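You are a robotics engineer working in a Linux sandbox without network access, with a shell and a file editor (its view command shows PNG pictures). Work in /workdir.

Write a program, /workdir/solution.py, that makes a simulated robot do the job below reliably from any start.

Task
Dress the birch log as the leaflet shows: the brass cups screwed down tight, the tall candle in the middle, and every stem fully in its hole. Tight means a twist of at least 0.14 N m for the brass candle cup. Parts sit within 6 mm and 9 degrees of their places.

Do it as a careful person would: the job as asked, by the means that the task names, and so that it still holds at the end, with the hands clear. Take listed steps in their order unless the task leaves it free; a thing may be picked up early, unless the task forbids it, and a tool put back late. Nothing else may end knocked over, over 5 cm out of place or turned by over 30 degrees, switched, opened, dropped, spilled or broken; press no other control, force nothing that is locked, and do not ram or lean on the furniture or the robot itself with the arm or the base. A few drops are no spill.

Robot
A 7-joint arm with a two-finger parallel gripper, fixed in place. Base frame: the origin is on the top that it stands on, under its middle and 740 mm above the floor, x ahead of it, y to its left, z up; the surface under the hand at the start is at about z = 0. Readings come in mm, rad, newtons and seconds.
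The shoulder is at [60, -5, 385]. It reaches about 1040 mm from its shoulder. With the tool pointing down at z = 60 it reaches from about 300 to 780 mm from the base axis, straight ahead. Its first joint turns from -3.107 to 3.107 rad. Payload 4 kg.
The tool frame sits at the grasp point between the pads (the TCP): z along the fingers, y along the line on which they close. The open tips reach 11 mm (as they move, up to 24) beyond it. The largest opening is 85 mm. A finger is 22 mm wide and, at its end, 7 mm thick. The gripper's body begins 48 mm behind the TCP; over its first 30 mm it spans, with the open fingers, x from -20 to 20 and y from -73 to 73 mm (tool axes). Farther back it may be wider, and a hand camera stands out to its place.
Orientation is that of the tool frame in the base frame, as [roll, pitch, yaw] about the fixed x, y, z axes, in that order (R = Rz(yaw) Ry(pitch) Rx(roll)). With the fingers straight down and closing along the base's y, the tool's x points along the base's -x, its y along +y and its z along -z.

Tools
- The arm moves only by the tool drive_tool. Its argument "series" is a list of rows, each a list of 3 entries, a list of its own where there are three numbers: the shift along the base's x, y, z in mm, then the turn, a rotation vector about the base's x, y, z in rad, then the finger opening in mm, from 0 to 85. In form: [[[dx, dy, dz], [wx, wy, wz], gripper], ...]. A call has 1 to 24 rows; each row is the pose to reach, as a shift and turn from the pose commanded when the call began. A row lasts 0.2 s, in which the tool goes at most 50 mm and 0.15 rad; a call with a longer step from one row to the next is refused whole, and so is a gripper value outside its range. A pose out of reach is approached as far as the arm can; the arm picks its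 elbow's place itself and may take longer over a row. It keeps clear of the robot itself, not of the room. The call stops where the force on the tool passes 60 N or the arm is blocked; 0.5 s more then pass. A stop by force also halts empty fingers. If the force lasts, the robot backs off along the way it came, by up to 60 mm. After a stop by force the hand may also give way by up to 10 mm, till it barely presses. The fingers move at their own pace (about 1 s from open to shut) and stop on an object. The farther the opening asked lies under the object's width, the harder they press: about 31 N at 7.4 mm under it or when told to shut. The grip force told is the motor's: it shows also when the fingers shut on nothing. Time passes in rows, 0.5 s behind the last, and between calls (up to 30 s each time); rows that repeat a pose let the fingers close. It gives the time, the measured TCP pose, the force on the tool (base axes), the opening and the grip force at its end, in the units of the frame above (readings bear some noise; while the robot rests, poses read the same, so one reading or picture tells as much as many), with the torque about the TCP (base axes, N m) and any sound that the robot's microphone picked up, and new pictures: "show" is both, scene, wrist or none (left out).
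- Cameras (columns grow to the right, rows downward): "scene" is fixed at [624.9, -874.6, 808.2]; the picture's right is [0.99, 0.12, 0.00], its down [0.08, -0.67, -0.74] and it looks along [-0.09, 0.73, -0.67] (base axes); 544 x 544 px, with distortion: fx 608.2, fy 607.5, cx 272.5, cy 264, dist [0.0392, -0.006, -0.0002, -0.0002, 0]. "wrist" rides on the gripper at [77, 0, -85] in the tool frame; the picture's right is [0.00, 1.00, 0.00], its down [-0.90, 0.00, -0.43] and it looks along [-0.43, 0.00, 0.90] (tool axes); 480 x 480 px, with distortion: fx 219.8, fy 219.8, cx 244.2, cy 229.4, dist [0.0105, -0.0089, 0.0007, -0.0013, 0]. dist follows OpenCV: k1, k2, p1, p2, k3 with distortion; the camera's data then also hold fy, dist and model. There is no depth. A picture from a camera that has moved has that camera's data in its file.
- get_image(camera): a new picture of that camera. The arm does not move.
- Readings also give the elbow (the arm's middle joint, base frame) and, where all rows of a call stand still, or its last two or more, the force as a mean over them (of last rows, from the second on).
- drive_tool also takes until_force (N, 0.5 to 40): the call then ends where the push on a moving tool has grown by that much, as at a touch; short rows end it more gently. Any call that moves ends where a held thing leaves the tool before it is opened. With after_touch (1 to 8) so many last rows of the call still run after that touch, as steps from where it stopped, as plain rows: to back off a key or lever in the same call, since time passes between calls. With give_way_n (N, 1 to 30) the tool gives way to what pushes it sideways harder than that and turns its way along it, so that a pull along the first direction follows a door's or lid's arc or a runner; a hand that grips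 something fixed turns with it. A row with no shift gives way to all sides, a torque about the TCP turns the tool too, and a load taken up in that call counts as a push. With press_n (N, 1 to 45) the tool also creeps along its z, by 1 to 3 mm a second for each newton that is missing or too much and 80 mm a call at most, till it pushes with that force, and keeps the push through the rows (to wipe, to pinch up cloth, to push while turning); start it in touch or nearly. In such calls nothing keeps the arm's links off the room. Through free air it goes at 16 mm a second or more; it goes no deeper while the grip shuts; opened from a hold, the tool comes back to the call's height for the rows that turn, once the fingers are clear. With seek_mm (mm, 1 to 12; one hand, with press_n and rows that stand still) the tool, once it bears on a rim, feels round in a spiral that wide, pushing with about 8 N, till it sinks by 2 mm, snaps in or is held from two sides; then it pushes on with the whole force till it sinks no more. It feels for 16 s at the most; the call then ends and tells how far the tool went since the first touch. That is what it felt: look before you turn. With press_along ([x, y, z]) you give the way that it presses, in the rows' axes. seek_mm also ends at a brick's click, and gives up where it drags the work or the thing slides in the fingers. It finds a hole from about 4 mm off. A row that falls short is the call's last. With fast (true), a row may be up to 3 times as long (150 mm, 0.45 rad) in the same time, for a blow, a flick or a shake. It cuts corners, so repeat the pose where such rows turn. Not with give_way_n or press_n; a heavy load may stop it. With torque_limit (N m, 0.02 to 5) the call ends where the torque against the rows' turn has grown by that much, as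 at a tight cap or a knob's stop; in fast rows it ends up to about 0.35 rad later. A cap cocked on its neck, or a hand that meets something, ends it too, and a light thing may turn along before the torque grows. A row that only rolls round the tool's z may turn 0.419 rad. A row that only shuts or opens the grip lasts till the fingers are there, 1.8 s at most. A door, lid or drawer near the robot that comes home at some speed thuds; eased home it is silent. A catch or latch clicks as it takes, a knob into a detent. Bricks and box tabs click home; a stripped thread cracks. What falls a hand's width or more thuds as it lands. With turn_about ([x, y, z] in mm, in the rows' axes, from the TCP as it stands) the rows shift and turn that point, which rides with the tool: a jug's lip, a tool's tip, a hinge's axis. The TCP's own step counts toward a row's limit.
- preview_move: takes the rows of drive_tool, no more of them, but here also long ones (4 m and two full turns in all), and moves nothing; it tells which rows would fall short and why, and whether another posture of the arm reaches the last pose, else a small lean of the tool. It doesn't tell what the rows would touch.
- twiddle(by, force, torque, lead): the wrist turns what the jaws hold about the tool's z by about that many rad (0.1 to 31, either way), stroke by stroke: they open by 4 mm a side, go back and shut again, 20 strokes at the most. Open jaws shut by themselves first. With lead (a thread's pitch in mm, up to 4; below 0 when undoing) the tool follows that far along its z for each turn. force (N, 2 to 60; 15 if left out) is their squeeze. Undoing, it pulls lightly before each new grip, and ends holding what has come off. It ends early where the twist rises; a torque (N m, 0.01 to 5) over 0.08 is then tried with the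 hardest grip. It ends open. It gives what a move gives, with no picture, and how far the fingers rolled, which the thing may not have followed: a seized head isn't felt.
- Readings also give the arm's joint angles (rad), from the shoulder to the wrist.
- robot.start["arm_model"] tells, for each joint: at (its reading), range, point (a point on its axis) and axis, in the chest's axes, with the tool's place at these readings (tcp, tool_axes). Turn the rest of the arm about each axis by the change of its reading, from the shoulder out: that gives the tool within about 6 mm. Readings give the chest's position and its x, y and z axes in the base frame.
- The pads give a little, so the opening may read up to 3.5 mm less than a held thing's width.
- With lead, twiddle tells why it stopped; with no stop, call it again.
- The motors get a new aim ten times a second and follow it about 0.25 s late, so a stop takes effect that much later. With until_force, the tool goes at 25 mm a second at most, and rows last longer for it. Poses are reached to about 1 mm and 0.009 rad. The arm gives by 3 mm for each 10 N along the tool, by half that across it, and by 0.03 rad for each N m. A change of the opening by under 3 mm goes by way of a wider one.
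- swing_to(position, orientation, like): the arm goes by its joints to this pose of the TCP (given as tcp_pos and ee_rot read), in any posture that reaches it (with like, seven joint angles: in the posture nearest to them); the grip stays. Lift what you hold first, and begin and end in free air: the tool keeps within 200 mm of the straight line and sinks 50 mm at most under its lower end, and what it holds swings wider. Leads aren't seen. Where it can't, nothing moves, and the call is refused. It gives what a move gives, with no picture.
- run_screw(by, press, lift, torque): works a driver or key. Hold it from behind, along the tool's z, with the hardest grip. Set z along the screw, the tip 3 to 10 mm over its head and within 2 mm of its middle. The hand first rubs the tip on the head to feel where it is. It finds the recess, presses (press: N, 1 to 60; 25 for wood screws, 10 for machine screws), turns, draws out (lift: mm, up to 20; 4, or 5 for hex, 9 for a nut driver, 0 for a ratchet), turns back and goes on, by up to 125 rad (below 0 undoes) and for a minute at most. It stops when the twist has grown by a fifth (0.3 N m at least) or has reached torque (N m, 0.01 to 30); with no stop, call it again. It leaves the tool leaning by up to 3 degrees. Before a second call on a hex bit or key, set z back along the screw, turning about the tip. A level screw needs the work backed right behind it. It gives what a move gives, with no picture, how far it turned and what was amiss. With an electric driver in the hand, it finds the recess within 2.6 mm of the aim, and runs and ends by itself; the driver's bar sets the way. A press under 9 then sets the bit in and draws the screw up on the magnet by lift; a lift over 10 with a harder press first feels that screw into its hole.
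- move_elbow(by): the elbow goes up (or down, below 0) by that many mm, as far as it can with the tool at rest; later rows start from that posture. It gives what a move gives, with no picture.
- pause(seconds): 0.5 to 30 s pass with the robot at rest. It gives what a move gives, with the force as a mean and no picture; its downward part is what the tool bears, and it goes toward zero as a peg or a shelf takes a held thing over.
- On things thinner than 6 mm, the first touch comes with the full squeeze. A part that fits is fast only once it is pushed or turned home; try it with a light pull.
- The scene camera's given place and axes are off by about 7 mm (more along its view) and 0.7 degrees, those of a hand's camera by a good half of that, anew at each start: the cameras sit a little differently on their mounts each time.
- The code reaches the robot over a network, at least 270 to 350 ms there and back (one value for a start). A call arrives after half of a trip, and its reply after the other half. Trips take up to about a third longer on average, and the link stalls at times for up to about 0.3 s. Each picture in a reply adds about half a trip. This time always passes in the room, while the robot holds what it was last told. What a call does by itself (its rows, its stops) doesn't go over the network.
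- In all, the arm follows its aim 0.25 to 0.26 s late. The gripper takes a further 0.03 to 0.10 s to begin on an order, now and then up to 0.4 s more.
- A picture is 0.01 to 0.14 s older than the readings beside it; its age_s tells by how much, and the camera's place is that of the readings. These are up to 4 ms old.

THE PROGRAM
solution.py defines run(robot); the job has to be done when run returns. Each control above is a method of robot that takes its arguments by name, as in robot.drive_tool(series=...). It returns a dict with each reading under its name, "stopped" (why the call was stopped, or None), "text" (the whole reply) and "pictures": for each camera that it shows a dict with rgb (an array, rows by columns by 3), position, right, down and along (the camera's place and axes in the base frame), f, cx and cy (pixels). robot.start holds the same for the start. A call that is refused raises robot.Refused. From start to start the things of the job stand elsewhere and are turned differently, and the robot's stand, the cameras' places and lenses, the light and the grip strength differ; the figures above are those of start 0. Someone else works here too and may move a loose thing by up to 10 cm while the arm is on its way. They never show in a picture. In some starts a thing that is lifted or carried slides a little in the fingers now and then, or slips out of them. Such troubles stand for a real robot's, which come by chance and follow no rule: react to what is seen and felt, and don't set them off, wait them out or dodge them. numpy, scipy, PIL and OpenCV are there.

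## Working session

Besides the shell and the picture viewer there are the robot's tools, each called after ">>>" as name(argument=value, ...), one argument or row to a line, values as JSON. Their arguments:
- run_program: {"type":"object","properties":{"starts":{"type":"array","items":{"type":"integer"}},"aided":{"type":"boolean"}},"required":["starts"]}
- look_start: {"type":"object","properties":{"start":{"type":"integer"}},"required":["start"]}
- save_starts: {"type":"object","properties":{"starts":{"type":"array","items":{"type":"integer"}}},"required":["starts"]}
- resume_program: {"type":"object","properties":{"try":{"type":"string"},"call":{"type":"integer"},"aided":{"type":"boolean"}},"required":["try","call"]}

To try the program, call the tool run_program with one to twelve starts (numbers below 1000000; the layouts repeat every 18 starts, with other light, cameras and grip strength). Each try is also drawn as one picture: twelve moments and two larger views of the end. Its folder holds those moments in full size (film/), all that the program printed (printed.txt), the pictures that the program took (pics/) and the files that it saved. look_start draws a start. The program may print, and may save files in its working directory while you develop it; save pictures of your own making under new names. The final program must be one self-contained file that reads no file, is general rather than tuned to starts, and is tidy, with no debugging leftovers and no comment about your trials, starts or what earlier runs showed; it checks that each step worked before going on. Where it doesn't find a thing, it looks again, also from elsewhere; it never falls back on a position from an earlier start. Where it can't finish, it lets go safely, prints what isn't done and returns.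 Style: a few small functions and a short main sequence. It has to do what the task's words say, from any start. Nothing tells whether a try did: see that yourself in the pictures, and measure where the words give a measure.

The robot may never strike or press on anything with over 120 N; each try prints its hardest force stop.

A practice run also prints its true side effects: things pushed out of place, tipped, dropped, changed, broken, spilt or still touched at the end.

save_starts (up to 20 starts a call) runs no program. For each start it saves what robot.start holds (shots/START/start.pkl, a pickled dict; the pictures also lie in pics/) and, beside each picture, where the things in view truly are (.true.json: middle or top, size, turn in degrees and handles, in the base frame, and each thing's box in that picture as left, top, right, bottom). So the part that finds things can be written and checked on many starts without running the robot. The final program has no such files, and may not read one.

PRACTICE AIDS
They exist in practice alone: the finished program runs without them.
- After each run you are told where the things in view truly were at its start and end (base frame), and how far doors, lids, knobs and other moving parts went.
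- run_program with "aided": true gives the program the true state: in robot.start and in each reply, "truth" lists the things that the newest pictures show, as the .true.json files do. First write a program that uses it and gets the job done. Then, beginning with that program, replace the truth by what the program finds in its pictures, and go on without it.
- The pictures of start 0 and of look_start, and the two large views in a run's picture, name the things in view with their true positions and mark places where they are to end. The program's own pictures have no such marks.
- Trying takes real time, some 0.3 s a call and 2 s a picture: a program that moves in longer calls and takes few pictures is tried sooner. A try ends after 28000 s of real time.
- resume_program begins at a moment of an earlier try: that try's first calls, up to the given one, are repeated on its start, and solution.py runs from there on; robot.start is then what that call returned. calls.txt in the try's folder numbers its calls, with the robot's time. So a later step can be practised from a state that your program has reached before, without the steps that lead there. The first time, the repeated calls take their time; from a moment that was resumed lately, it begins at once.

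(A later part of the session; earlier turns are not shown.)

```bash
cd /workdir && cat src/p1_vision.py
```

```text
# ---------------------------------------------------------------- pictures

def ramp(x, low, high):
    return np.clip((x - low) / (high - low), 0, 1)


def colour_maps(rgb):
    """How much each pixel looks like each material, from 0 to 1."""
    rgb = cv2.GaussianBlur(rgb.astype(np.float32), (0, 0), 0.6)
    r, b = (np.log((rgb[..., k] + 6) / (rgb[..., 1] + 6)) for k in (0, 2))
    light = rgb.max(2)
    red = ramp(r, 0.45, 0.8)
    brass = ramp(-b - r, 0.1, 0.3) * ramp(-b, 0.35, 0.55) * ramp(r, 0.0, 0.1)
    plain = (1 - red) * (1 - brass)
    return {'red': red, 'brass': brass,
            'green': ramp(-r - b, 0.18, 0.45) * ramp(-r, -0.04, 0.08) * ramp(-b, 0.0, 0.14),
            'brown': ramp(r - b, -0.1, 0.3) * ramp(r, -0.05, 0.14) * ramp(-light, -185, -135) * plain,
            'wood': ramp(r - b, 0.1, 0.22) * ramp(light, 110, 140) * ramp(r, -0.05, 0) * plain,
            'white': ramp(light, 80, 115) * ramp(r - b, -0.16, -0.04) * ramp(b - r, -0.26, -0.16),
            'table': ramp(b - r, 0.1, 0.2) * ramp(b, 0.02, 0.07) * ramp(light, 35, 50)}


def tool_pose(reading):
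    return np.array(reading['tcp_pos']), Rotation.from_euler('xyz', reading['ee_rot']).as_matrix()


class View:
    """A picture from the hand camera. mount is the camera's shift and turn from its given place."""

    def __init__(self, reading, mount):
        self.reading, self.picture = reading, reading['pictures']['wrist']
        self.maps = colour_maps(self.picture['rgb'])
        position, rot = tool_pose(reading)
        self.given = np.array(self.picture['position']), Rotation.from_matrix(
            [self.picture[k] for k in ('right', 'down', 'along')]).as_matrix()
        self.place, self.axes = self.pose(mount)
        hand = np.zeros(self.picture['rgb'].shape[:2], np.uint8)
        for block in finger_blocks(reading['finger_gap'])[:-2]:
            corners = self.project(position + block @ rot.T, flat=True).clip(-2000, 2000)
            cv2.fillConvexPoly(hand, cv2.convexHull(corners.astype(np.int32)), 1)
        hand[400:] = 1
        margin = 5 if mount.any() else 41
        self.maps['clear'] = 1 - cv2.dilate(hand, np.ones((margin, margin))).astype(np.float32)

    def pose(self, mount):
        place, axes = self.given
        return place + mount[:3] @ axes, Rotation.from_rotvec(-mount[3:]).as_matrix() @ axes

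    def project(self, points, mount=None, flat=False):
        """Pixels of base-frame points; those out of sight land outside the picture."""
        place, axes = (self.place, self.axes) if mount is None else self.pose(mount)
        lens, q = self.picture, (points - place) @ axes.T
        depth = np.maximum(q[..., 2], 1e-3)
        x, y = q[..., 0] / depth, q[..., 1] / depth
        if not flat:
            k1, k2, p1, p2, k3 = lens['dist']
            rr = np.minimum(x * x + y * y, 3)
            radial = 1 + rr * (k1 + rr * (k2 + rr * k3))
            x, y = (x * radial + 2 * p1 * x * y + p2 * (rr + 2 * x * x),
                    y * radial + p1 * (rr + 2 * y * y) + 2 * p2 * x * y)
        pixels = np.stack([lens['f'] * x + lens['cx'], lens['fy'] * y + lens['cy']], -1)
        return pixels if flat else np.where(q[..., 2:] > 30, pixels, -99.0)

    def sample(self, name, pixels):
        grid = np.ascontiguousarray(pixels.clip(-99, 999), np.float32).reshape(len(pixels), -1, 2)
        return cv2.remap(self.maps[name], grid, None, cv2.INTER_LINEAR).reshape(pixels.shape[:-1])

    def contrast(self, colour, points, outward, step, inner=np.inf, shrinks=1):
        """How sharply the colour ends along each outline, and how many of its points are in sight.

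        Blur makes a patch of colour look smaller, so the edge may lie up to shrinks - 1 steps inside.
        """
        pixels = self.project(points)
        offsets = np.maximum(step * np.arange(-2 - shrinks, 4), -inner)[:, None]
        probes = pixels[:, :, None] + (self.project(points + outward) - pixels)[:, :, None] * offsets
        seen = self.sample('clear', probes[:, :, [0, -1]]).prod(2)
        values = (self.sample(colour, probes) * seen[..., None]).sum(1)
        edges = [values[:, k:k + 7] @ [0.25, 0.35, 0.4, 0, -0.4, -0.35, -0.25] for k in range(shrinks)]
        return np.max(edges, 0), seen.sum(1)


def search(score, spread, rounds=18, count=160):
    """The offset with the highest score, by sampling ever closer round the best ones."""
    mean, cover = np.zeros(len(spread)), np.diag(np.square(spread))
    for _ in range(rounds):
        trials = RANDOM.multivariate_normal(mean, cover, count)
        best = trials[np.argsort(-score(trials))[:count // 8]]
        cover = 0.3 * cover + 0.7 * (best - mean).T @ (best - mean) / len(best)
        mean = best.mean(0)
    return mean


# ---------------------------------------------------------------- fitting parts

def outline_groups(shape):
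    """Outline points as groups of (colour, discs, angles): each is the discs' farthest point that way."""
    def shaft(radius, first, last):
        stations = np.repeat(np.linspace(first, last, 7), 2)
        return np.stack([stations, np.full(14, radius)], -1)[:, None], np.radians([90, -90] * 7)

    def cap(discs, degrees):
        return np.array(discs, float)[None], np.radians(degrees)

    body = shape.profile
    if shape.stem:
        return [(shape.colour, *cap(body, np.linspace(-150, 150, 21))),
                (shape.stem, *shaft(STEM_RADIUS, 6, min(body[0][0] - 8, 40))),
                (shape.stem, *cap([(0.5, 1), (4.5, STEM_RADIUS)], [135, 158, 180, 202, 225]))]
    if body[1][0] - body[0][0] > 30:
        return [(shape.colour, *shaft(body[0][1], 25, body[1][0] - 5)),
                (shape.colour, *cap(body[:1], np.linspace(110, 250, 8))),
                (shape.colour, *cap(body[1:], np.linspace(-70, 70, 8)))]
    return [(shape.colour, *cap(body, np.arange(0, 360, 12)))]


def outline(discs, angles, tips, axes, eye):
    """Points on the outline of a stack of discs as seen from eye, and the outward direction there."""
    stations, radii = np.broadcast_to(discs, (len(angles), *discs.shape[1:])).transpose(2, 0, 1)
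    tips, axes, rows = tips[:, None], axes[:, None], np.arange(len(angles))
    sight = unit(tips + stations.mean(1)[:, None] * axes - eye)
    across = unit(np.cross(axes, sight))
    outward = np.cos(angles)[:, None] * np.cross(sight, across) + np.sin(angles)[:, None] * across
    for _ in range(2):
        along = dot(outward, axes)
        radial = outward - along * axes
        widest = np.argmax(stations * along + radii * norm(radial)[..., None], -1)
        points = tips + stations[rows, widest, None] * axes + radii[rows, widest, None] * unit(radial)
        sight = unit(points - eye)
        outward = unit(outward - dot(outward, sight) * sight)
    return points, outward


def evidence(kind, tips, axes, view, step):
    """Outline contrast of many poses of a part in one view, and the number of points in sight."""
    return np.sum([view.contrast(colour, *outline(discs, angles, tips, axes, view.place), step,
                                 discs[..., 1].max(), 3 if discs.shape[1] > 2 else 1)
                   for colour, discs, angles in outline_groups(SHAPES[kind])], 0)


def likeness(part, views):
    """How well the pictures that show it best agree with this pose of a part, from 0 to 1."""
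    results = [evidence(part.kind, part.tip[None], part.axis[None], view, 1.6) for view in views]
    return float(np.mean(sorted(total[0] / max(count[0], 22) for total, count in results)[-2:]))


def fit(part, views, slack, tilt, axes, cost, steps):
    """The pose near that of part which suits the pictures best.

    slack and tilt tell how far off it may be along and about the axes; cost(tips, axes, offsets)
    is the price of unlikely poses.
    """
    spread = np.r_[np.broadcast_to(slack, 3), np.broadcast_to(tilt, 3)] + 1e-6
    weights = [200 / max(norm(part.middle - view.place), 150) for view in views]

    def poses(offsets):
        axis = unit(part.axis + np.cross(offsets[:, 3:] @ axes.T, part.axis))
        return part.middle + offsets[:, :3] @ axes.T - part.shape.middle * axis, axis

    def score(offsets, step):
        tips, axis = poses(offsets)
        return (sum(w * evidence(part.kind, tips, axis, view, step)[0] for w, view in zip(weights, views))
                - cost(tips, axis, offsets / spread))

    best = np.zeros(6)
    for stage, step in enumerate(steps):
        best = best + search(lambda trials: score(best + trials, step), spread / 3 ** stage, 12)
    return Part(part.kind, *(v[0] for v in poses(best[None])))


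def unrest(kind, tips, axes, room):
    """How far lying parts in these poses would float above, or sink into, what they lie on."""
    stations, radii = np.array(SHAPES[kind].profile).T
    points = tips[:, None] + stations[:, None] * axes[:, None]
    rims = points - radii[:, None] * unit(Z - axes[:, 2:] * axes)[:, None]
    gap = np.minimum(room.fixed_distance(rims), room.fixed_distance(points) - 0.5 * radii).min(1)
    propped = 100 * abs(axes[:, 2]) if 'candle' in kind else 0
    return np.minimum(abs(gap), 15) + np.maximum(-gap, 0) + np.maximum(-room.fixed_distance(tips), 0) + propped


def fit_resting(part, views, room, slack, steps=(2.0, 0.9)):
    """Fit a loose part: it lies on something, or stands upright on its foot or in its hole."""
    if part.axis[2] < 0.93:
        return fit(part, views, slack, slack / 40, np.eye(3),
                   lambda tips, axes, _: 0.7 * unrest(part.kind, tips, axes, room), steps)
    foot = HOLDER_TOP * room.over_holder(part.middle) if part.kind == 'cup' else SOCKET_FLOOR
    standing = Part(part.kind, np.r_[part.middle[:2], foot], Z)
    return fit(standing, views, (slack, slack, 0), 0.03 * bool(part.shape.stem), np.eye(3),
               lambda tips, axes, offsets: np.square(offsets[:, 3:]).sum(1), steps)


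def recognise(kind, centre, views, room):
    """The likeness and the best pose of a part of this kind whose body is about at centre."""
    shape, results = SHAPES[kind], []
    station = shape.middle if shape.stem else shape.profile[-1][0] / 2

    def consider(guess, bonus):
        part = fit_resting(guess, views, room, 5, (1.8,))
        odd = unrest(kind, part.tip[None], part.axis[None], room)[0] if guess.axis[2] < 0.93 else 0
        results.append((likeness(part, views) + bonus - 0.015 * odd, part))
        return part.tip + station * part.axis

    if not shape.stem or room.over_holder(centre):
        consider(Part(kind, centre - station * Z, Z), 0.1)
    if kind == 'cup':
        consider(Part(kind, centre * [1, 1, 0] + 34 * Z, -Z), -0.1)
    for jitter in (2, 0.5)[:1 + bool(shape.stem)]:
        axes = unit(RANDOM.normal(0, 1, (1500, 3)) * [1, 1, 0.3 if shape.stem else 0.03])
        tips = centre - station * axes + RANDOM.normal(0, jitter, axes.shape) * [1, 1, 3]
        scores = sum(evidence(kind, tips, axes, view, 2.2)[0] for view in views)
        best = np.argmax(scores - 0.5 * unrest(kind, tips, axes, room) - 99 * (axes[:, 2] > 0.9))
        centre = consider(Part(kind, tips[best], axes[best]), 0)
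    return max(results, key=lambda result: result[0])


# ---------------------------------------------------------------- fitting the log

def fit_log_outline(log, views, slack):
    """The log's pose from the edges of its flat top, and how well they show."""
    along, across = np.linspace(-160, 160, 33), np.linspace(-20, 20, 8)
    points = np.array([(x, s * FLAT_HALF, LOG_TOP) for s in (-1, 1) for x in along]
                      + [(s * LOG_HALF, y, LOG_TOP) for s in (-1, 1) for y in across])
    outward = np.array([s * Y for s in (-1, 1) for _ in along] + [s * X for s in (-1, 1) for _ in across])

    def edges(poses, step):
        return np.sum([view.contrast('wood', placed(poses, points), placed(poses * Z, outward), step)
                       for view in views], 0)

    for stage, step in enumerate((3.5, 1.0)):
        log = log + search(lambda trials: edges(log + trials, step)[0] - norm(trials) / 20,
                           np.array([1, 1, 1 / 200]) * slack / 3 ** stage, 10)
    total, count = edges(log[None], 1.6)
    return log, total[0] / max(count[0], 20)


def dark_spots(view):
    """Pixels of the middles of dark ovals on a light ground."""
    grey = view.picture['rgb'].mean(2)
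    ground = ndimage.grey_closing(grey, size=(25, 25))
    dark = (1 - grey / (ground + 1)) * (ground > 80)
    labels, _ = ndimage.label(dark > 0.38)
    spots = [(-999, -999)]
    for number, box in enumerate(ndimage.find_objects(labels), 1):
        rows, columns = np.nonzero(labels[box] == number)
        weights = np.minimum(dark[box][rows, columns], 0.6) - 0.3
        if 3 < len(rows) < 500 and dark[box].max() > 0.5:
            oval = 4 * np.pi * np.sqrt(np.linalg.det(np.cov(columns, rows, bias=True) + np.eye(2) / 12))
            if len(rows) > 0.9 * oval:
                spots.append(np.average([columns + box[1].start, rows + box[0].start], 1, weights))
    return np.array(spots)


def fit_log_holes(log, views, holes, mount, mount_slack=0.0, tolerances=(4, 2)):
    """The log's pose and the camera's mount from the empty holes, and the holes that were seen."""
    mouths, spots = np.array([h.tip for h in holes]).reshape(-1, 3), [dark_spots(view) for view in views]
    start = np.r_[log, mount]
    scale = np.r_[4, 4, 0.01, np.repeat([6, 0.012], 3) * mount_slack + 1e-9]
    offset, matches = np.zeros(9), []

    def misses(offset):
        values = start + offset * scale
        points = placed(values[:3], mouths)
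        return np.concatenate([view.project(points[k], values[3:]) - spot for view, k, spot in matches] + [0.3 * offset])

    for tolerance in tolerances:
        values, matches = start + offset * scale, []
        for view, found in zip(views, spots):
            for k, point in enumerate(placed(values[:3], mouths)):
                gaps = norm(found - view.project(point, values[3:]))
                if gaps.min() * norm(point - view.place) / view.picture['f'] < tolerance:
                    matches.append((view, k, found[gaps.argmin()]))
        offset = least_squares(misses, offset, loss='soft_l1', f_scale=0.4).x
    values = start + offset * scale
    return values[:3], values[3:], [holes[k] for _, k, _ in matches]


# ---------------------------------------------------------------- reading the whole table

CELL = 5
GROUND = np.stack([*np.meshgrid(*[np.arange(-1100, 1100, CELL)] * 2, indexing='ij'), np.zeros((440, 440))], -1)


def overhead(views, height, colours):
    """For each colour, what the views show on a level plane: colours by views by cells."""
    pixels = [view.project(GROUND + height * Z) for view in views]
    seen = np.array([view.sample('clear', p) for view, p in zip(views, pixels)])
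    layers = [np.array([view.sample(colour, p) for view, p in zip(views, pixels)]) * seen for colour in colours]
    return [layer.sum(0) / (seen.sum(0) + 0.3) for layer in layers], [layer.max(0) for layer in layers]


def match(pattern, degrees):
    """Pose of the best match of rectangles (layer, weight, half length, y from, y to) on the ground."""
    window = GROUND[170:271, 170:271]

    def best_at(angle):
        x, y, _ = np.moveaxis(local(Z * angle, window), -1, 0)
        response = sum(cv2.filter2D(layer.astype(np.float32), -1, weight * ramp(half - abs(x), -2.5, 2.5)
                                    * ramp(np.minimum(y - low, high - y), -2.5, 2.5))
                       for layer, weight, half, low, high in pattern)
        cell = np.unravel_index(response.argmax(), response.shape)
        return response[cell], *GROUND[cell][:2], angle

    rough = max(map(best_at, np.radians(degrees)))
    return np.array(max(map(best_at, rough[3] + np.radians(np.arange(-4, 5))))[1:])


def find_log(views):
    (wood, white), _ = overhead(views, LOG_TOP, ('wood', 'white'))
    return match([(wood, 2, LOG_HALF, -FLAT_HALF, FLAT_HALF), (wood, -1, LOG_HALF + 25, -46, 46),
                  (white * (wood < 0.5), 0.3, LOG_HALF, -44, 44)], np.arange(0, 180, 8))


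def find_holder(views):
    (wood,), _ = overhead(views, HOLDER_TOP, ('wood',))
    inner, outer = HOLDER_HALF, HOLDER_HALF + 20
    return match([(wood, 2, inner, -inner, inner), (wood, -1, outer, -outer, outer)], np.arange(0, 90, 8))


def find_table(bare):
    """The table's pose and half sizes, from the cells where it is bare. Its y points at the wall."""
    labels, _ = ndimage.label(ndimage.binary_opening(bare, iterations=2))
    cells, bins = GROUND[labels == np.bincount(labels[labels > 0]).argmax()], np.arange(-1600, 1600, CELL)

    def profile(yaw, axis):
        return ndimage.gaussian_filter1d(1.0 * np.histogram(local(Z * yaw, cells)[:, axis], bins)[0], 2)

    yaw = max(np.radians(np.arange(0, 180, 0.5)), key=lambda yaw: np.square(np.diff(profile(yaw, 1))).sum())
    yaw += np.pi * (local(Z * yaw, cells)[:, 1].mean() < 0)
    ends = np.array([bins[:-1][counts > 0.3 * counts.max()][[0, -1]] for counts in (profile(yaw, 0), profile(yaw, 1))])
    return turn(Z, yaw) @ np.r_[ends.mean(1), yaw], np.diff(ends)[:, 0] / 2


def find_leaflet(views, bare, room):
    """The middle of the leaflet's lower edge. It stands before the wall and faces its own -y."""
    (white,), _ = overhead(views, 0, ('white',))
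    back = (room.table_margin(GROUND) > 0) * (local(room.table, GROUND)[..., 1] > 0)
    return match([(bare, 1, LEAFLET_HALF + 30, -30, 120), (bare, -2, LEAFLET_HALF, 0, 120),
                  (white * back * ~bare, 1.5, LEAFLET_HALF, 0, 120), (~back, -2, LEAFLET_HALF, 0, 120)],
                 np.degrees(room.table[2]) + np.arange(-16, 17, 8))


def colour_peaks(views, room, colour):
    """The places in free space where the views agree on a blob of this colour, the clearest first."""
    heights = np.array([12, 24, 38, 54, 70, 86])
    stack = np.array([overhead(views, height, [colour])[0][0] for height in heights])
    blobs = ndimage.gaussian_filter(stack, (0, 1.5, 1.5)) - 0.8 * ndimage.gaussian_filter(stack, (0, 6, 6))
    level, i, j = np.nonzero((blobs > 0.06) & (room.table_margin(GROUND) > -10))
    centres = (GROUND[i, j] + np.outer(heights[level], Z))[np.argsort(-blobs[level, i, j])]
    centres = centres[(room.fixed_distance(centres) > 9) & (room.dressing_distance(centres) > 10)]
    peaks = []
    while len(centres) and len(peaks) < 12:
        peaks.append(centres[0])
        centres = centres[norm((centres - centres[0]) * [1, 1, 0.4]) > 30]
    return peaks


def find_parts(views, room, colour, wanted):
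    """The loose parts of one colour, as far as they show. wanted has a kind for each of them."""
    guesses, parts, wanted = [], [], list(wanted)
    for centre in colour_peaks(views, room, colour)[:len(wanted) + 4]:
        near = [view for view in views if view.sample('clear', view.project(centre[None, None]))[0, 0] > 0.5]
        near = sorted(near, key=lambda view: norm(view.place - centre))[:4]
        guesses += [(*recognise(kind, centre, near, room), near) for kind in sorted(set(wanted)) if near]
    for score, part, near in sorted(guesses, key=lambda guess: -guess[0]):
        alone = min(nearest(parts, part.middle[None]), room.dressing_distance(part.middle[None])) > 6
        if score > 0.25 and part.kind in wanted and alone:
            wanted.remove(part.kind)
            parts.append(fit_resting(part, near, room, 2, (1.2,)))
            parts[-1].score = score
    return parts


def read_table(views, room, wanted):
    """Enter the big things and the loose parts into room."""
    if room.leaflet is None:
        bare = overhead(views, 0, ('table',))[1][0] > 0.6
        room.table, room.table_half = find_table(bare)
        room.leaflet = find_leaflet(views, bare, room)
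    room.holder, room.loose = find_holder(views), []
    for colour in ('red', 'brass', 'green', 'brown', 'white'):
        kinds = [kind for kind in wanted if SHAPES[kind].colour == colour]
        room.loose += find_parts(views, room, colour, kinds) if kinds else []
        row = np.array([part.tip[:2] for part in room.loose if 'candle' in part.kind and part.axis[2] > 0.9])
        if len(row) == 3:
            along = np.linalg.svd(row - row.mean(0))[2][0]
            room.rack = np.r_[row.mean(0), np.arctan2(along[1], along[0])]
```

```bash
cd /workdir && cat src/p2_planner.py && cat src/dev.py && cat src/ex4.py && cat off.py && cat build.py lg.sh
```

```text
# ---------------------------------------------------------------- the arm's postures

SHOULDER, UPPER_ARM, FOREARM, HAND = np.array([60, 0, 384.8]), 420.8, 314.4, 309.5
JOINT_AXES = np.array([Z, Y, -Z, Y, -Z, Y, -Z])
JOINT_LIMITS = np.array([3.05, 2.2, 3.05, 2.53, 3.05, 2.04, 3.05])
SWIVELS = np.radians(np.repeat(np.arange(-60, 61, 10), 2))


def forward(joints):
    """Elbow, wrist, TCP and tool rotation for rows of joint angles."""
    rot, points = np.eye(3), [SHOULDER]
    for k, length in enumerate([0, UPPER_ARM, 0, FOREARM, 0, HAND, 0]):
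        rot = rot @ turn(JOINT_AXES[k], joints[..., k])
        points += [points[-1] + length * rot[..., 2]] if length else []
    return *points[1:], rot @ turn(Z, np.pi)


def postures(position, rot):
    """Joint angles for a tool pose, one row for each elbow swivel and wrist bend, and their ease."""
    wrist = position - HAND * rot[:, 2] - SHOULDER
    span, towards = min(norm(wrist), UPPER_ARM + FOREARM - 0.01), unit(wrist)
    bend = np.arccos(np.clip((span ** 2 - UPPER_ARM ** 2 - FOREARM ** 2) / (2 * UPPER_ARM * FOREARM), -1, 1))
    rise = np.arctan2(FOREARM * np.sin(bend), UPPER_ARM + FOREARM * np.cos(bend))
    aside = np.stack([np.cos(SWIVELS), np.sin(SWIVELS)], -1) @ frame(towards, Z).T[:2]
    elbow = np.cos(rise) * towards + np.sin(rise) * aside
    ahead, flip = np.sign(elbow[:, :2] @ wrist[:2]), np.resize([1, -1], len(SWIVELS))
    q1, q2 = np.arctan2(ahead * elbow[:, 1], ahead * elbow[:, 0]), ahead * np.arccos(elbow[:, 2])
    upper = turn(Z, q1) @ turn(Y, q2)
    forearm = np.einsum('nij,ni->nj', upper, wrist - UPPER_ARM * elbow)
    q3 = -np.arctan2(forearm[:, 1], forearm[:, 0])
    rest = (upper @ turn(-Z, q3) @ turn(Y, bend)).transpose(0, 2, 1) @ rot @ turn(Z, np.pi)
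    joints = np.stack([q1, q2, q3, np.full_like(q1, bend), -np.arctan2(flip * rest[:, 1, 2], flip * rest[:, 0, 2]),
                       flip * np.arccos(rest[:, 2, 2].clip(-1, 1)),
                       -np.arctan2(flip * rest[:, 2, 1], -flip * rest[:, 2, 0])], -1)
    ease = np.minimum((JOINT_LIMITS - abs(joints)).min(1), np.minimum(0.1 + abs(joints[:, 5]), bend - 0.2))
    ease -= abs(joints[:, 4]) > np.where(flip > 0, 2.2, 0.95)
    return joints, np.minimum(ease, 0.4) - 0.1 * abs(SWIVELS) - 0.02 * abs(joints[:, [2, 4, 6]]).sum(1) * (ease > 0.2)


def arm_clearance(room, joints):
    elbow, wrist, _, _ = forward(joints)
    along = np.linspace(0, 1, 5)[:, None, None]
    points = np.concatenate([elbow + along * (wrist - elbow), elbow + 0.6 * along * (SHOULDER - elbow)])
    return room.fixed_distance(points).min(0) - 48


def best_posture(room, positions, rot):
    """The easiest way to hold rot at all these positions: its ease and the joints at the last one."""
    joints, ease = map(np.array, zip(*[postures(position, rot) for position in positions]))
    ease = ease.min(0) - (abs(np.diff(joints, axis=0)).max((0, 2), initial=0) > 1.2)
    clear = np.min([arm_clearance(room, rows) for rows in joints], 0)
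    ease -= 0.005 * np.maximum(45 - clear, 0) + (clear < 10)
    return ease.max(), joints[-1, ease.argmax()]


# ---------------------------------------------------------------- keeping clear

def hand_points(gap):
    """Points on the hand in the tool frame, and the room that each of them needs."""
    blocks = finger_blocks(gap).reshape(-1, 2, 2, 2, 3)
    three = np.array([[1, 0], [0.5, 0.5], [0, 1]])
    fingers = np.unique(np.einsum('ai,cj,nibjd->nabcd', three, three, blocks).reshape(-1, 3).round(1), axis=0)
    body = ([(0, 0, z, 42) for z in range(-115, -320, -28)]
            + [(x, 0, -98, 22) for x in (45, 65, 83)] + [(-42, y, z, 20) for y in (-10, 10) for z in (-92, -110)]
            + [(x, y, -149, 20) for x in (40, 64) for y in (-32, 0, 32)])
    body = np.array(body, float)
    return np.r_[fingers, body[:, :3]], np.r_[4 * ramp(-fingers[:, 2], 15, 50), body[:, 3]]


def hand_clearance(room, positions, rots, gap, but=None, hold=None):
    """How far the hand, and what it holds, stays from everything in each of these poses."""
    points, radii = hand_points(gap)
    if hold:
        stations, sizes = np.array([(0, STEM_RADIUS)] + hold.shape.profile).T
        points, radii = np.r_[points, hold.tip + np.outer(stations, hold.axis)], np.r_[radii, sizes]
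    points = positions[..., None, :] + points @ np.swapaxes(rots, -1, -2)
    return (room.distance(points, but, floor=-3) - radii).min(-1)


def polar(position, rot, joints):
    """A tool pose as azimuth, radius, height, lean (3) and roll, with the roll wound as the joints are."""
    offset = position - SHOULDER
    azimuth = np.arctan2(offset[1], offset[0])
    rot = turn(Z, -azimuth) @ rot
    lean = unit(np.cross(-Z, rot[:, 2])) * np.arccos(np.clip(-rot[2, 2], -1, 1))
    rest = (turn(lean, 1) @ frame(-Z, X)).T @ rot
    wound = -joints[6] - joints[4] * np.cos(joints[5])
    roll = wound + (np.arctan2(rest[1, 0], rest[0, 0]) - wound + np.pi) % (2 * np.pi) - np.pi
    return np.r_[azimuth, norm(offset[:2]), offset[2], lean, roll]


def route(room, start, goal, gap, hold):
    """Tool poses from start to goal, as polar gives them. The path bows up and inward as far as needed."""
    count = int(max(abs(goal - start) * [(start[1] + goal[1]) / 70, 1 / 35, 1 / 35, 9, 9, 9, 8])) + 3
    along = np.linspace(0, 1, count)[:, None]
    line, bow, routes = start + along * (goal - start), np.sqrt(np.sin(np.pi * along).clip(0)), []
    for rise, pull in ((0, 0), (50, 0), (50, 0.5), (100, 0.5), (100, 1), (160, 1)):
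        path = line + bow * (pull * ([0, 420, 0, 0, 0, 0, 0] - line) * [0, 1, 0, 0.5, 0.5, 0.5, 0] + [0, 0, rise, 0, 0, 0, 0])
        around = turn(Z, path[:, 0])
        positions = SHOULDER + path[:, 1:2] * around[:, :, 0] + path[:, 2:3] * Z
        rots = around @ Rotation.from_rotvec(path[:, 3:6]).as_matrix() @ frame(-Z, X) @ turn(Z, path[:, 6])
        span = norm(positions - HAND * rots[:, :, 2] - SHOULDER)
        clear = np.minimum.reduce([hand_clearance(room, positions, rots, gap, hold=hold), span - 215, 765 - span])
        routes.append((clear.min(), positions, rots))
        if clear.min() > min(40, clear[0] - 3, clear[-1] - 3):
            return positions, rots
    return max(routes, key=lambda option: option[0])[1:]


# ---------------------------------------------------------------- choosing grips

BACK_OFF, ABOVE = 65, 130
ROLLS = np.radians(np.arange(0, 360, 10))


@dataclass
class Reach:
    """A tool pose to work at, with the way there from above."""
    score: float
    position: np.ndarray = None
    rot: np.ndarray = None
    gap: float = 0
    top: np.ndarray = None
    joints: np.ndarray = None


def make_hold(kind, angle, bite, skew=0):
    """A part in the tool frame. At angle 0 it points along the fingers, at 90 towards the camera."""
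    shape, angle, skew = SHAPES[kind], np.radians(angle), np.radians(skew)
    axis = -np.array([np.sin(angle) * np.cos(skew), np.sin(skew), np.cos(angle) * np.cos(skew)])
    return Part(kind, (finger_reach(shape.width) - bite) * Z - shape.middle * axis, axis)


def aligned(hold, target, rot):
    """The tool pose nearest to rot that brings the held part to target."""
    axis = rot @ hold.axis
    swing = np.cross(axis, target.axis)
    rot = turn(unit(swing), np.arctan2(norm(swing), axis @ target.axis)) @ rot
    return target.tip - rot @ hold.tip, rot


def reach(room, hold, target, gaps, but=None, entry=None):
    """The best way to have the hand where hold coincides with target.

    gaps are the openings to choose from, the widest first. The hand comes and goes along its
    fingers; with entry, it comes that way with the part.
    """
    rots = frame(target.axis, Z) @ turn(Z, ROLLS) @ frame(hold.axis, Z).T
    rots = rots[rots[:, 2, 2] < -0.35]
    if not len(rots):
        return Reach(-99)
    positions, back = target.tip - rots @ hold.tip, -rots[:, :, 2]
    comfort = 5 * (back[:, 2] - 1) - 4 * abs(rots[:, 2, 1]) * (entry is None)
    shut = hand_clearance(room, positions, rots, hold.shape.width, but)
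    best = Reach(-99)
    for k in np.argsort(-np.minimum(shut, 8) - comfort):
        if min(shut[k], 8) + comfort[k] < best.score or shut[k] < -6:
            break
        position, rot = positions[k], rots[k]
        hover = position + (BACK_OFF * back[k] if entry is None else entry)
        top = np.r_[hover[:2], max(hover[2] + 0.6 * ABOVE, 290 if entry is not None else 230)]
        way = np.r_[np.linspace(position, position + BACK_OFF * back[k], 5), np.linspace(position, hover, 3),
                    np.linspace(hover, top, 5)]
        ease, joints = best_posture(room, [position, hover, top], rot)
        for narrower, gap in enumerate(gaps if ease > 0.05 else []):
            clear = min(hand_clearance(room, way, rot, gap, but).min(), shut[k], 8)
            score = clear + 2 * min(clear - 3, 0) + comfort[k] + 12 * (ease - 0.4) - 1.2 * narrower
            if score > best.score:
                best = Reach(score, position, rot, gap, top, joints)
            if clear >= 7:
                break
    return best


def reach_to_take(room, hold, part, but=None):
    width = hold.shape.width + 45 * abs(hold.axis[1]) * (hold.kind in ('pine', 'cone'))
    return reach(room, hold, part, [min(width + spare, 85) for spare in (24, 15, 9)], but or part)


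def home_of(seat):
    """A part that sits fully home in its seat."""
    depth = HOLE_DEPTH if seat.shape.stem else STUD_TOP - CUP_SEAT if seat.kind == 'cup' else SOCKET_DEPTH
    return seat.moved(-depth * seat.axis)


def reach_to_mount(room, hold, seat):
    home = on_log(room.log, home_of(seat))
    return reach(room, hold, home, [hold.shape.width + spare for spare in (12, 7, 4)], seat, 55 * home.axis)


def reach_to_leave(room, hold, spot, but=None):
    return reach(room, hold, spot, [min(hold.shape.width + 24 + 45 * abs(hold.axis[1]), 85)], but, 50 * Z)


def mounting_holds(room, seat):
    """The holds that suit a seat, with the merit of each."""
    angles = [0] if seat.kind == 'cup' else [30, 40, 50, 60, 70] if seat.shape.stem else [0, 20, 40, 60]
    bites = [10] if seat.kind == 'cup' else [11, 7] if seat.shape.stem else [11, 2]
    holds = [(make_hold(seat.kind, angle, bite), 0.3 * (bite - 11) - 0.06 * max(angle - 45, 0))
             for angle in angles for bite in bites]
    return [(hold, merit + min(reach_to_mount(room, hold, seat).score - 2, 3)) for hold, merit in holds]


def direct_grip(room, part, holds, but=None):
    """The best grip on a part by which it can be mounted: its score, the hold and the reach."""
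    best = max(merit for _, merit in holds)
    options = [(hold, merit - best, reach_to_take(room, hold, part, but)) for hold, merit in holds if merit > best - 9]
    return max(((take.score + merit, hold, take) for hold, merit, take in options), key=lambda option: option[0])


def resting_spots(room, kind, but=None, tilt=None):
    """Poses in which a part could be left on free table, the roomiest places first."""
    cells = GROUND[::4, ::4][room.table_margin(GROUND[::4, ::4]) > 130]
    merit = np.minimum(room.distance(cells + 25 * Z, but, floor=-999), 120) - 0.2 * abs(norm(cells) - 500)
    tilt, height = tilt or SHAPES[kind].rest
    for _ in range(5):
        centre = cells[merit.argmax()]
        merit = np.where(norm(cells - centre) < 70, -999, merit)
        for yaw in np.radians([0, 45, -45, 90, -90, 135, -135, 180] if tilt else [0]):
            axis = leaning(tilt, turn(Z, yaw) @ unit(-centre))
            yield Part(kind, (centre - 0.7 * SHAPES[kind].middle * axis) * [1, 1, 0] + height * Z, axis)


def moving_grip(room, part, holds):
    """A grip by which a part can be moved to where it is easy to take: score, hold, reach, spot."""
    skews = (0, 25, -25, 50, -50) if part.shape.stem else (0,)
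    takes = []
    for skew in skews:
        for angle in np.arange(-150, 181, 15):
            for bite in (11, 6, 2):
                hold = make_hold(part.kind, angle, bite, skew)
                take = reach_to_take(room, hold, part)
                takes.append((take.score + 0.4 * (bite - 11) - 0.1 * abs(skew) - (angle < 0), hold, take))
                if take.score > 3 or take.rot is None:
                    break
        if skew <= 0 and max(option[0] for option in takes) > 0:
            break
    takes = sorted(takes, key=lambda option: -option[0])[:8]
    best = (-99, None, None, None)
    upturned = part.kind == 'cup' and part.axis[2] < -0.7
    for spot in resting_spots(room, part.kind, part, (90, 19) if upturned else (90, 10.3) if 'candle' in part.kind else None):
        later = 3 if upturned else direct_grip(room, spot, holds, part)[0]
        for score, hold, take in takes:
            if min(score, later) > best[0] + 0.5:
                total = min(score, later, reach_to_leave(room, hold, spot, part).score + 2)
                best = max(best, (total, hold, take, spot), key=lambda option: option[0])
        if best[0] > min(takes[0][0] - 1, 2):
            break
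    return best
# ================= development logging =================
import pickle, time, traceback, functools
_F=open('log.txt','w'); _S={'arm':None,'truth':[],'n':0,'pics':[],'calls':0}
_N={'brass candle cup':'cup','short candle':'short candle','tall candle':'tall candle','pine cone':'cone','berry sprig':'berry','white rose':'rose','pine sprig':'pine','birch log':'log'}
def L(*a):
    arm=_S['arm']; print('%4d c%d p%d'%(arm.reading['t'] if arm else 0,_S['calls'],len(_S['pics'])),*a,file=_F,flush=True)
def report(t): L('!!! FAILED',t); print(int(_S['arm'].reading['t']),t)
def r1(v): return str(np.round(v,1).tolist()).replace(' ','')
def _err(part,rot=None):
    T=[t for t in _S['truth'] if _N.get(t['name'])==part.kind]
    if not T: return 'no truth'
    t=min(T,key=lambda t:norm(np.array(t['centre'])-part.middle)); Ln=t['size'][2]; e=part.tip+part.axis*Ln/2-t['centre']
    dt=np.degrees(np.arccos(np.clip(part.axis[2],-1,1)))-t['tilt']; dy=(np.degrees(np.arctan2(part.axis[1],part.axis[0]))-t['yaw']+270)%360-180
    return 'e%s tilt%d%+.0f yaw%+.0f'%(r1(e if rot is None else rot.T@e),t['tilt'],dt,dy if t['tilt']>15 else 0)
def _logerr(log):
    T=[t for t in _S['truth'] if t['name']=='birch log']
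    return r1(log[:2]-T[0]['centre'][:2])+' %.1f'%((np.degrees(log[2])-T[0]['yaw']+180)%360-180) if T else r1(log*[1,1,57.3])
def _hold(h): return 'mid%s ang%.0f skew%.0f'%(r1(h.middle),np.degrees(np.arctan2(-h.axis[0],-h.axis[2])),np.degrees(np.arcsin(h.axis[1])))
class _Robot:
    def __init__(s,r): s.r=r; s.start=r.start; s.Refused=r.Refused
    def __getattr__(s,n):
        def f(**k):
            try: o=getattr(s.r,n)(**k); _S['calls']+=1
            except s.Refused as e: L('   REFUSED',n,e,str(k)[:200] if n!='swing_to' else r1(k['position'])+str(np.round(k['like'],2))); raise
            if o.get('truth') and o.get('pictures'): _S['truth']=o['truth']
            if 'wrist' in (o.get('pictures') or {}):
                a=_S['arm']; _S['pics'].append(1); room=_S.get('room')
                pickle.dump(dict(reading={**a.reading,**o},mount=a.mount,hold=a.hold and vars(a.hold),log=room and room.log),open('p%03d.pkl'%len(_S['pics']),'wb'))
            if o.get('stopped') or n=='twiddle': L('   ',n,'stop:',str(o['stopped'])[:70],'F',o.get('force'),'z',o['tcp_pos'][2],'gap',o['finger_gap'],[(k,v) for k,v in o.items() if 'roll' in k])
            return o
        return f
def _wrap(name,after):
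    f=globals()[name]
    @functools.wraps(f)
    def g(*a,**k):
        r=f(*a,**k)
        try: m=after(r,*a,**k); m is not None and L(name,m)
        except Exception as e: L(name,'logfail',repr(e))
        return r
    globals()[name]=g
def _dump(room,name):
    d=dict(vars(room)); d['loose']=[(p.kind,p.tip,p.axis) for p in room.loose]; d['done']=[SEATS.index(s) for s in room.done]; d['mount']=_S['arm'].mount; pickle.dump(d,open(name,'wb'))
def _sv(r,arm,room,*a):
    _S['room']=room; _S['n']+=1; _dump(room,'room%d.pkl'%_S['n']); return ' '.join('%s%.2f'%(p.kind[:2],getattr(p,'score',0)) for p in room.loose)+' n=%d'%len(room.loose)
_wrap('survey',_sv)
_wrap('calibrate',lambda r,arm,room,v:r1(arm.mount*[1,1,1,57,57,57])+' log '+_logerr(room.log))
_wrap('locate_log',lambda r,arm,room,*a,**k:_logerr(room.log))
_wrap('measure_hold',lambda r,arm,*a:'%.2f %s %s'%(r,_hold(arm.hold),_err(arm.hold.moved(arm.position,arm.rot),arm.rot)))
_wrap('choose_grip',lambda r,room,part,holds:'%s %s %.1f %s gap%s lean%s %s'%(part.kind,r1(part.middle),r[0],r[1] and _hold(r[1]),r[2] and r[2].gap,r[2] and r[2].rot is not None and int(np.degrees(np.arccos(-r[2].rot[2,2]))),'MOVE' if r[3] else ''))
_wrap('look_closely',lambda r,arm,room,part,plan:'%.2f %s'%(likeness(part,r),_err(part)))
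_wrap('aligned',lambda r,hold,target,rot:('target '+_err(target)) if _S['arm'].hold is None else None)
_wrap('take',lambda r,arm,*a:'gap %.1f %s'%(arm.reading['finger_gap'],_hold(arm.hold)))
_wrap('set_down',lambda r,arm,room,*a:r1(room.loose[-1].middle))
_wrap('bring_to',lambda r,arm,room,seat:'score %.1f gap %.0f lean %.0f yz %.2f'%(r.score,r.gap,np.degrees(np.arccos(-r.rot[2,2])),r.rot[2,1]))
_wrap('advance',lambda r,arm,*a:'depth %.1f %s F%s T%s'%(r[0],r[1],r1(arm.rot.T@arm.reading['force']),np.round(arm.rot.T@arm.reading['wrist_torque'],2).tolist()))
def _seated(r,room,seat,views):
    home=on_log(room.log,home_of(seat)); T=[t for t in _S['truth'] if _N.get(t['name'])==seat.kind]
    m='%s seat%d fit out %.1f like %.2f'%(seat.kind,SEATS.index(seat),(r.tip-home.tip)@home.axis,likeness(r,views))
    if T:
        t=min(T,key=lambda t:norm(np.array(t['centre'])-home.middle)); e=frame(home.axis,Z if home.axis[2]<.99 else X).T@(t['centre']-home.tip-home.axis*t['size'][2]/2); m+=' TRUE up/side/out %s tilt %d'%(r1(e),t['tilt'])
    return m+' ======'
_wrap('seated',_seated)
_ArmInit=Arm.__init__
def _ai(self,robot): _S['arm']=None; _ArmInit(self,robot); _S['arm']=self
Arm.__init__=_ai
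_run=run
def run(robot):
    try: _run(_Robot(robot))
    except Exception: L(traceback.format_exc()); print(traceback.format_exc()[-90:])
    L('end')
def _run(robot):
    arm,room=Arm(robot),Room()
    T=robot.start['truth']; cones=sorted([t for t in T if t['name']=='pine cone'],key=lambda t:t['centre'][0]); cones=list({tuple(t['centre']):t for t in cones}.values())
    log=[t for t in T if t['name']=='birch log'][0]; mode={342:0,371:1,372:2}.get(int(log['centre'][0]),3)
    arm.drive(np.r_[arm.position[:2],350])
    def goto(p,x,gap):
        R=frame(-Z,x); top=np.r_[p[:2],320]; arm.grip(gap); arm.travel(room,top,R,best_posture(room,[top],R)[1]); arm.drive(p+30*Z,rot=R); arm.settle(p,R); return R
    def ramp_(a,b,n):
        t=arm.reading['t']; arm.gap=b; arm.note(robot.drive_tool(series=[[[0,0,0],[0,0,0],float(g)] for g in np.linspace(a,b,n)[1:]]+[[[0,0,0],[0,0,0],float(b)]]*2)); return arm.reading['t']-t
    def press():
        p=arm.position.copy(); arm.note(robot.drive_tool(series=[[[0,0,-d],[0,0,0],arm.gap] for d in (.5,1,1.5,2,2.5,3,3,3,3)])); f=arm.reading['force']; return f[2],p
    def say(*a): L(*a,'gap',arm.reading['finger_gap'],'force',arm.reading['gripper_force'],arm.reading.get('sound',''))
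    def ax(t):
        y=np.radians(t['yaw']-90);k=np.radians(t['tilt']); return np.array([np.cos(y)*np.sin(k),np.sin(y)*np.sin(k),np.cos(k)])
    t=cones[0] if mode==0 else cones[-1]; a=ax(t); p=np.array(t['centre'])+13*a-8*Z+finger_reach(38)*Z
    R=goto(p,-a,52)
    try:
      for w in np.arange(36,28,-0.5):
        arm.grip(42); arm.settle(p,R); ramp_(42,w,12); say('asked',w)
        if arm.reading['finger_gap']<w+0.9 and w<35.7: break
        if mode==0: f,_=press(); say('     pressed',f)
    except Failed as e: L(e)
    arm.grip(60); arm.drive(p+100*Z)
    if mode==2:
        t=cones[0]; a=ax(t); p=np.array(t['centre'])-25*a-8*Z+finger_reach(6)*Z; R=goto(p,-a,24)
        for w in np.arange(5,-0.1,-0.5):
            arm.grip(12); ramp_(12,w,12); say('stem asked',w)
        arm.grip(30); arm.drive(p+100*Z)
import pickle,json,glob,time,numpy as np
from main import *
from PIL import Image
NAME={'brass candle cup':'cup','short candle':'short candle','tall candle':'tall candle','pine cone':'cone','berry sprig':'berry','white rose':'rose','pine sprig':'pine','birch log':'log'}
def truth(s):
    T={}
    for c in('scene','wrist'):
        for t in json.load(open(f'shots/{s%18}/pics/000_{c}.true.json'))['things']: T[(t['name'],tuple(t['centre']))]=t
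    return [dict(t,kind=NAME.get(t['name'],t['name'])) for t in T.values()]
def readings(run): return [o for o in pickle.load(open(f'runs/{run}/log.pkl','rb')) if 'wrist' in o.get('pictures',{})]
def draw(view,parts,scale=1,mask=True):
    im=view.picture['rgb'].copy()
    if mask: im=(im*(0.5+0.5*view.maps['clear'][...,None])).astype(np.uint8)
    im=cv2.resize(im,None,fx=scale,fy=scale,interpolation=cv2.INTER_CUBIC)
    for p in parts:
        if isinstance(p,np.ndarray): pts=[p]
        else: pts=[outline(d,a,p.tip[None],p.axis[None],view.place)[0][0] for c,d,a in outline_groups(p.shape)]
        for P in pts:
            for u,v in (view.project(P)+.5)*scale-.5:
                if 0<u<im.shape[1] and 0<v<im.shape[0]: cv2.circle(im,(int(round(u)),int(round(v))),1,(0,255,255),-1)
    return im
def save(ims,cols,name='v/a.png'):
    ims=list(ims); ims+=[ims[0]*0]*(-len(ims)%cols); Image.fromarray(np.vstack([np.hstack(ims[i:i+cols]) for i in range(0,len(ims),cols)])).save(name)
def pic(run,n):
    d=pickle.load(open(f'runs/{run}/p{n:03d}.pkl','rb')); v=View(d['reading'],d['mount']); v.log=d['log']; v.truth=[dict(t,kind=NAME.get(t['name'],t['name'])) for t in d['reading'].get('truth',[])]
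    v.pos,v.rot=tool_pose(d['reading']); v.hold=d['hold'] and Part(**d['hold']); return v
def crop(view,parts,centre,half=80,scale=4):
    im=draw(view,parts,scale,False); u,v=(view.project(centre)*scale).astype(int); h=half*scale
    im=np.pad(im,((h,h),(h,h),(0,0))); return im[v:v+2*h,u:u+2*h]
def true_part(t):
    y=np.radians(t['yaw']-90);k=np.radians(t['tilt']); a=np.array([np.cos(y)*np.sin(k),np.sin(y)*np.sin(k),np.cos(k)])
    return Part(t['kind'],np.array(t['centre'])-a*t['size'][2]/2,a)
def npics(run): return len(glob.glob(f'runs/{run}/p[0-9]*.pkl'))
def takes(run):
    "picture numbers of pre-grasp views and kinds"
    out=[];kind=None
    for l in open(f'runs/{run}/log.txt'):
        w=l.split()
        if len(w)>4 and w[3]=='choose_grip': kind=w[4]+(' candle' if w[5]=='candle' else '')
        if len(w)>4 and w[3]=='aligned': out.append((int(w[2][1:]),kind))
    return out
def load_room(run,n):
    d=pickle.load(open(f'runs/{run}/room{n}.pkl','rb')); r=Room(); r.__dict__.update(d); r.loose=[Part(*p) for p in d['loose']]; r.done={SEATS[k]:home_of(SEATS[k]) for k in d['done']}; return r
import glob,sys
main=''.join(open(f).read() for f in sorted(glob.glob('/workdir/src/p*.py')))
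open('/workdir/main.py','w').write(main)
if len(sys.argv)>1:
    open('/workdir/solution.py','w').write(main+''.join('\n\n'+open(f'/workdir/src/{n}.py').read() for n in sys.argv[1:] if n!='final'))
#!/bin/bash
# lg.sh run [from to] : compact log
awk -v a=${2:-0} -v b=${3:-99999} '$1>=a && $1<=b' runs/$1/log.txt | grep -v "force on the tool changed\|locate_log\|twiddle stop: None" | sed 's/measure_hold/mh/;s/choose_grip/cg/;s/look_closely/lc/;s/aligned target/at/;s/ mid\[/ [/;s/skew/sk/;s/ F\[.*//;s/ c[0-9]* p/ p/' | cut -c1-130
```

```bash
cd /workdir && for r in 014_start1 014_start2 014_start5 015_start1 015_start2 015_start5; do echo == $r; cut -c1-150 runs/$r/log.txt | head -30; done; ls runs/015_start2 runs/015_start2/film; cat src/ex3.py | tail -22
```

```text
== 014_start1
  29 c13 p0 mode 0 asked 38.5 dt 5.1 gap 39.1 force 0.0 
  40 c18 p0 mode 0 asked 38.0 dt 5.2 gap 38.4 force 0.1 
  51 c23 p0 mode 0 asked 37.5 dt 5.2 gap 38.4 force 0.0 
  61 c28 p0 mode 0 asked 37.0 dt 5.3 gap 37.0 force 0.0 
  72 c33 p0 mode 0 asked 36.5 dt 5.1 gap 37.2 force 0.1 
  82 c38 p0 mode 0 asked 36.0 dt 5.0 gap 36.1 force 0.0 
  99 c47 p0 stem gap 13.9 force 21.1 
 101 c48 p0 lifted gap 13.9 force 20.7 
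 101 c49 p1 [([-3704.0, -10042.0, -60753.0], 107), ([846.0, 155.0, 22.0], 108)]
 124 c62 p1 cup asked 30 gap 30.1 force 0.1 
 126 c63 p1      pressed 1.9
 130 c66 p1 cup asked 29 gap 28.9 force 0.1 
 132 c67 p1      pressed 0.7
 136 c70 p1 cup asked 28.5 gap 29.3 force 0.1 
 139 c71 p1      pressed 1.1
 143 c74 p1 cup asked 28 gap 29.0 force 1.6 
 145 c75 p1      pressed 2.4
 152 c80 p1 cup asked 27 gap 28.6 force 2.2 
 154 c81 p1      pressed 2.1
 158 c84 p1 cup asked 26 gap 28.4 force 3.6 
 160 c85 p1      pressed 2.9
 165 c88 p1 cup asked 24 gap 28.4 force 10.0 
 167 c89 p1      pressed 4.8
 174 c94 p1 cup asked 22 gap 28.6 force 12.4 
 177 c95 p1      pressed 5.0
 183 c99 p1 cup asked 0 gap 28.4 force 21.3 
 185 c100 p1      pressed 5.2
 189 c102 p1 end
== 014_start2
  28 c13 p0 mode 2 asked 38.5 dt 5.1 gap 39.3 force 0.0 
  30 c14 p0      pressed 0.1 gap 39.3 force 0.0 
  38 c17 p0 mode 2 asked 38.0 dt 5.4 gap 38.6 force 0.0 
  40 c18 p0      pressed -0.5 gap 38.6 force 0.1 
  48 c21 p0 mode 2 asked 37.5 dt 5.5 gap 38.5 force 0.1 
  51 c22 p0      pressed -0.1 gap 38.5 force 0.1 
  58 c25 p0 mode 2 asked 37.0 dt 5.3 gap 37.5 force 0.1 
  61 c26 p0      pressed 0.1 gap 37.5 force 0.2 
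  69 c29 p0 mode 2 asked 36.5 dt 5.6 gap 36.9 force 0.1 
  89 c41 p0 cup asked 30 gap 29.5 force 0.3 
  92 c42 p0      pressed 0.3
  96 c45 p0 cup asked 29 gap 29.3 force 1.7 
  98 c46 p0      pressed 0.1
 102 c49 p0 cup asked 28.5 gap 28.8 force 0.6 
 104 c50 p0      pressed 3.0
 108 c53 p0 cup asked 28 gap 29.0 force 2.8 
 111 c54 p0      pressed 3.2
 115 c57 p0 cup asked 27 gap 28.7 force 7.3 
 117 c58 p0      pressed 4.2
 122 c61 p0 cup asked 26 gap 28.6 force 7.5 
 124 c62 p0      pressed 4.7
 130 c66 p0 cup asked 24 gap 28.6 force 18.7 
 132 c67 p0      pressed 2.1
 137 c70 p0 cup asked 22 gap 28.5 force 23.1 
 139 c71 p0      pressed 4.5
 145 c75 p0 cup asked 0 gap 28.1 force 38.5 
 147 c76 p0      pressed 4.3
 151 c78 p0 end
== 014_start5
  22 c9 p0 mode 1 asked 38.5 dt 0.0 gap 38.5 force 0.0 
  26 c12 p0 mode 1 asked 38.0 dt 0.0 gap 38.4 force 0.0 
  30 c15 p0 mode 1 asked 37.5 dt 0.0 gap 37.7 force 0.5 
  34 c18 p0 mode 1 asked 37.0 dt 0.0 gap 37.7 force 0.2 
  38 c21 p0 mode 1 asked 36.5 dt 0.0 gap 37.7 force 1.9 
  43 c25 p0 mode 1 asked 36.0 dt 0.0 gap 37.3 force 1.8 
  46 c28 p0     drive_tool stop: stopped in row 2: the held thing left the tool; the commanded pose is  F [-0.4, -0.1, -0.3] z 31.2 gap 35.5 []
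  48 c28 p0 mode 1 asked 35.5 dt 0.0 gap 35.5 force 0.2 
  68 c38 p0 stem gap 10.6 force 23.0 
  70 c39 p0 lifted gap 10.6 force 22.8 
  70 c40 p1 [([-9786.0, -4351.0, -60753.0], 107), ([-11134.0, -2950.0, -60754.0], 108)]
  97 c52 p1 cup asked 30 gap 29.6 force 0.0 
 100 c53 p1      pressed -0.3
 104 c56 p1 cup asked 29 gap 28.8 force 0.1 
 106 c57 p1      pressed 1.3
 110 c60 p1 cup asked 28.5 gap 28.9 force 0.0 
 113 c61 p1      pressed 0.6
 117 c64 p1 cup asked 28 gap 28.4 force 1.4 
 119 c65 p1      pressed 2.5
 124 c68 p1 cup asked 27 gap 28.5 force 4.8 
 126 c69 p1      pressed 4.6
 133 c74 p1 cup asked 26 gap 28.3 force 4.7 
 135 c75 p1      pressed 1.6
 139 c78 p1 cup asked 24 gap 28.5 force 11.1 
 142 c79 p1      pressed 4.7
 147 c83 p1 cup asked 22 gap 28.6 force 18.1 
 150 c84 p1      pressed 2.0
 154 c87 p1 cup asked 0 gap 28.4 force 22.5 
 157 c88 p1      pressed 3.6
 160 c90 p1 end
== 015_start1
  14 c9 p0     drive_tool stop: stopped in row 13: the held thing left the tool; the commanded pose is F [0.0, -0.5, 0.3] z 32.8 gap 36.3 []
  18 c9 p0 asked 36.0 gap 36.3 force 0.1 
  20 c10 p0      pressed 0.2 gap 36.3 force 0.1 
  28 c14 p0 asked 35.5 gap 36.4 force 0.1 
  31 c15 p0      pressed 0.3 gap 36.4 force 0.0 
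  40 c20 p0 asked 35.0 gap 34.8 force 0.0 
  43 c22 p0 end
== 015_start2
  23 c11 p0 asked 36.0 gap 36.2 force 0.0 
  29 c14 p0 asked 35.5 gap 35.5 force 0.1 
  53 c25 p0 stem asked 5.0 gap 13.1 force 30.0 
  59 c27 p0 stem asked 4.5 gap 4.4 force 0.0 
  65 c29 p0 stem asked 4.0 gap 4.7 force 0.1 
  71 c31 p0 stem asked 3.5 gap 3.3 force 0.2 
  77 c33 p0 stem asked 3.0 gap 3.6 force 0.0 
  82 c35 p0 stem asked 2.5 gap 2.2 force 0.1 
  88 c37 p0 stem asked 2.0 gap 3.1 force 0.0 
  94 c39 p0 stem asked 1.5 gap 0.0 force 30.9 
  99 c41 p0 stem asked 1.0 gap 0.0 force 31.1 
 105 c43 p0 stem asked 0.5 gap 0.0 force 29.0 
 111 c45 p0 stem asked 0.0 gap 0.3 force 31.0 
 114 c47 p0 end
== 015_start5
  27 c12 p0 asked 36.0 gap 37.3 force 2.1 
  32 c17 p0     drive_tool stop: stopped in row 13: the held thing left the tool; the commanded pose is F [-0.7, 0.2, 0.4] z 32.3 gap 35.7 []
  37 c17 p0 asked 35.5 gap 35.7 force 0.1 
  40 c19 p0 end
runs/015_start2:
calls.txt
film
film.png
log.txt
pics
printed.txt
solution.py

runs/015_start2/film:
00_0s.png
01_14s.png
02_20s.png
03_32s.png
04_46s.png
05_60s.png
06_66s.png
07_77s.png
08_89s.png
09_100s.png
10_106s.png
11_115s.png
    Arm.travel=travel
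    calibrate(arm,room,survey(arm,room))
    seats=list(SEATS); plans=[]
    for part in sorted(room.loose,key=lambda p:p.kind):
        seat=next(s for s in seats if s.kind==part.kind); seats.remove(seat)
        holds=mounting_holds(room,seat); score,hold,plan,spot=choose_grip(room,part,holds)
        if plan is None or plan.rot is None: continue
        if part.kind=='cone': plans.append((score,part,holds))
        arm.go_above(room,plan)
        m=reach_to_leave(room,hold,spot) if spot else reach_to_mount(room,hold,seat)
        if m.rot is not None: arm.go_above(room,m)
    score,part,holds=max(plans,key=lambda p:p[0])
    score,hold,plan,spot=choose_grip(room,part,holds); views=look_closely(arm,room,part,plan); score,hold,plan,spot=choose_grip(room,part,holds)
    g=Arm.grip
    def grip(s,gap):
        if gap: return g(s,gap)
        for w in (41,38,44,37,44,36,44,35,44,34,44,33,44,32,44,31,44,29):
            g(s,w)
            if w<44: L('asked',w,'gap',s.reading['finger_gap'],'force',s.reading['gripper_force'],s.reading['text'][-120:].replace('\n',' ') if 'sound' in s.reading['text'] or 'crack' in s.reading['text'] else '')
            if w<44 and s.reading['finger_gap']<w+0.5 and w<36: raise Failed('broken')
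    Arm.grip=grip
    take(arm,room,part,hold,plan,views)
```

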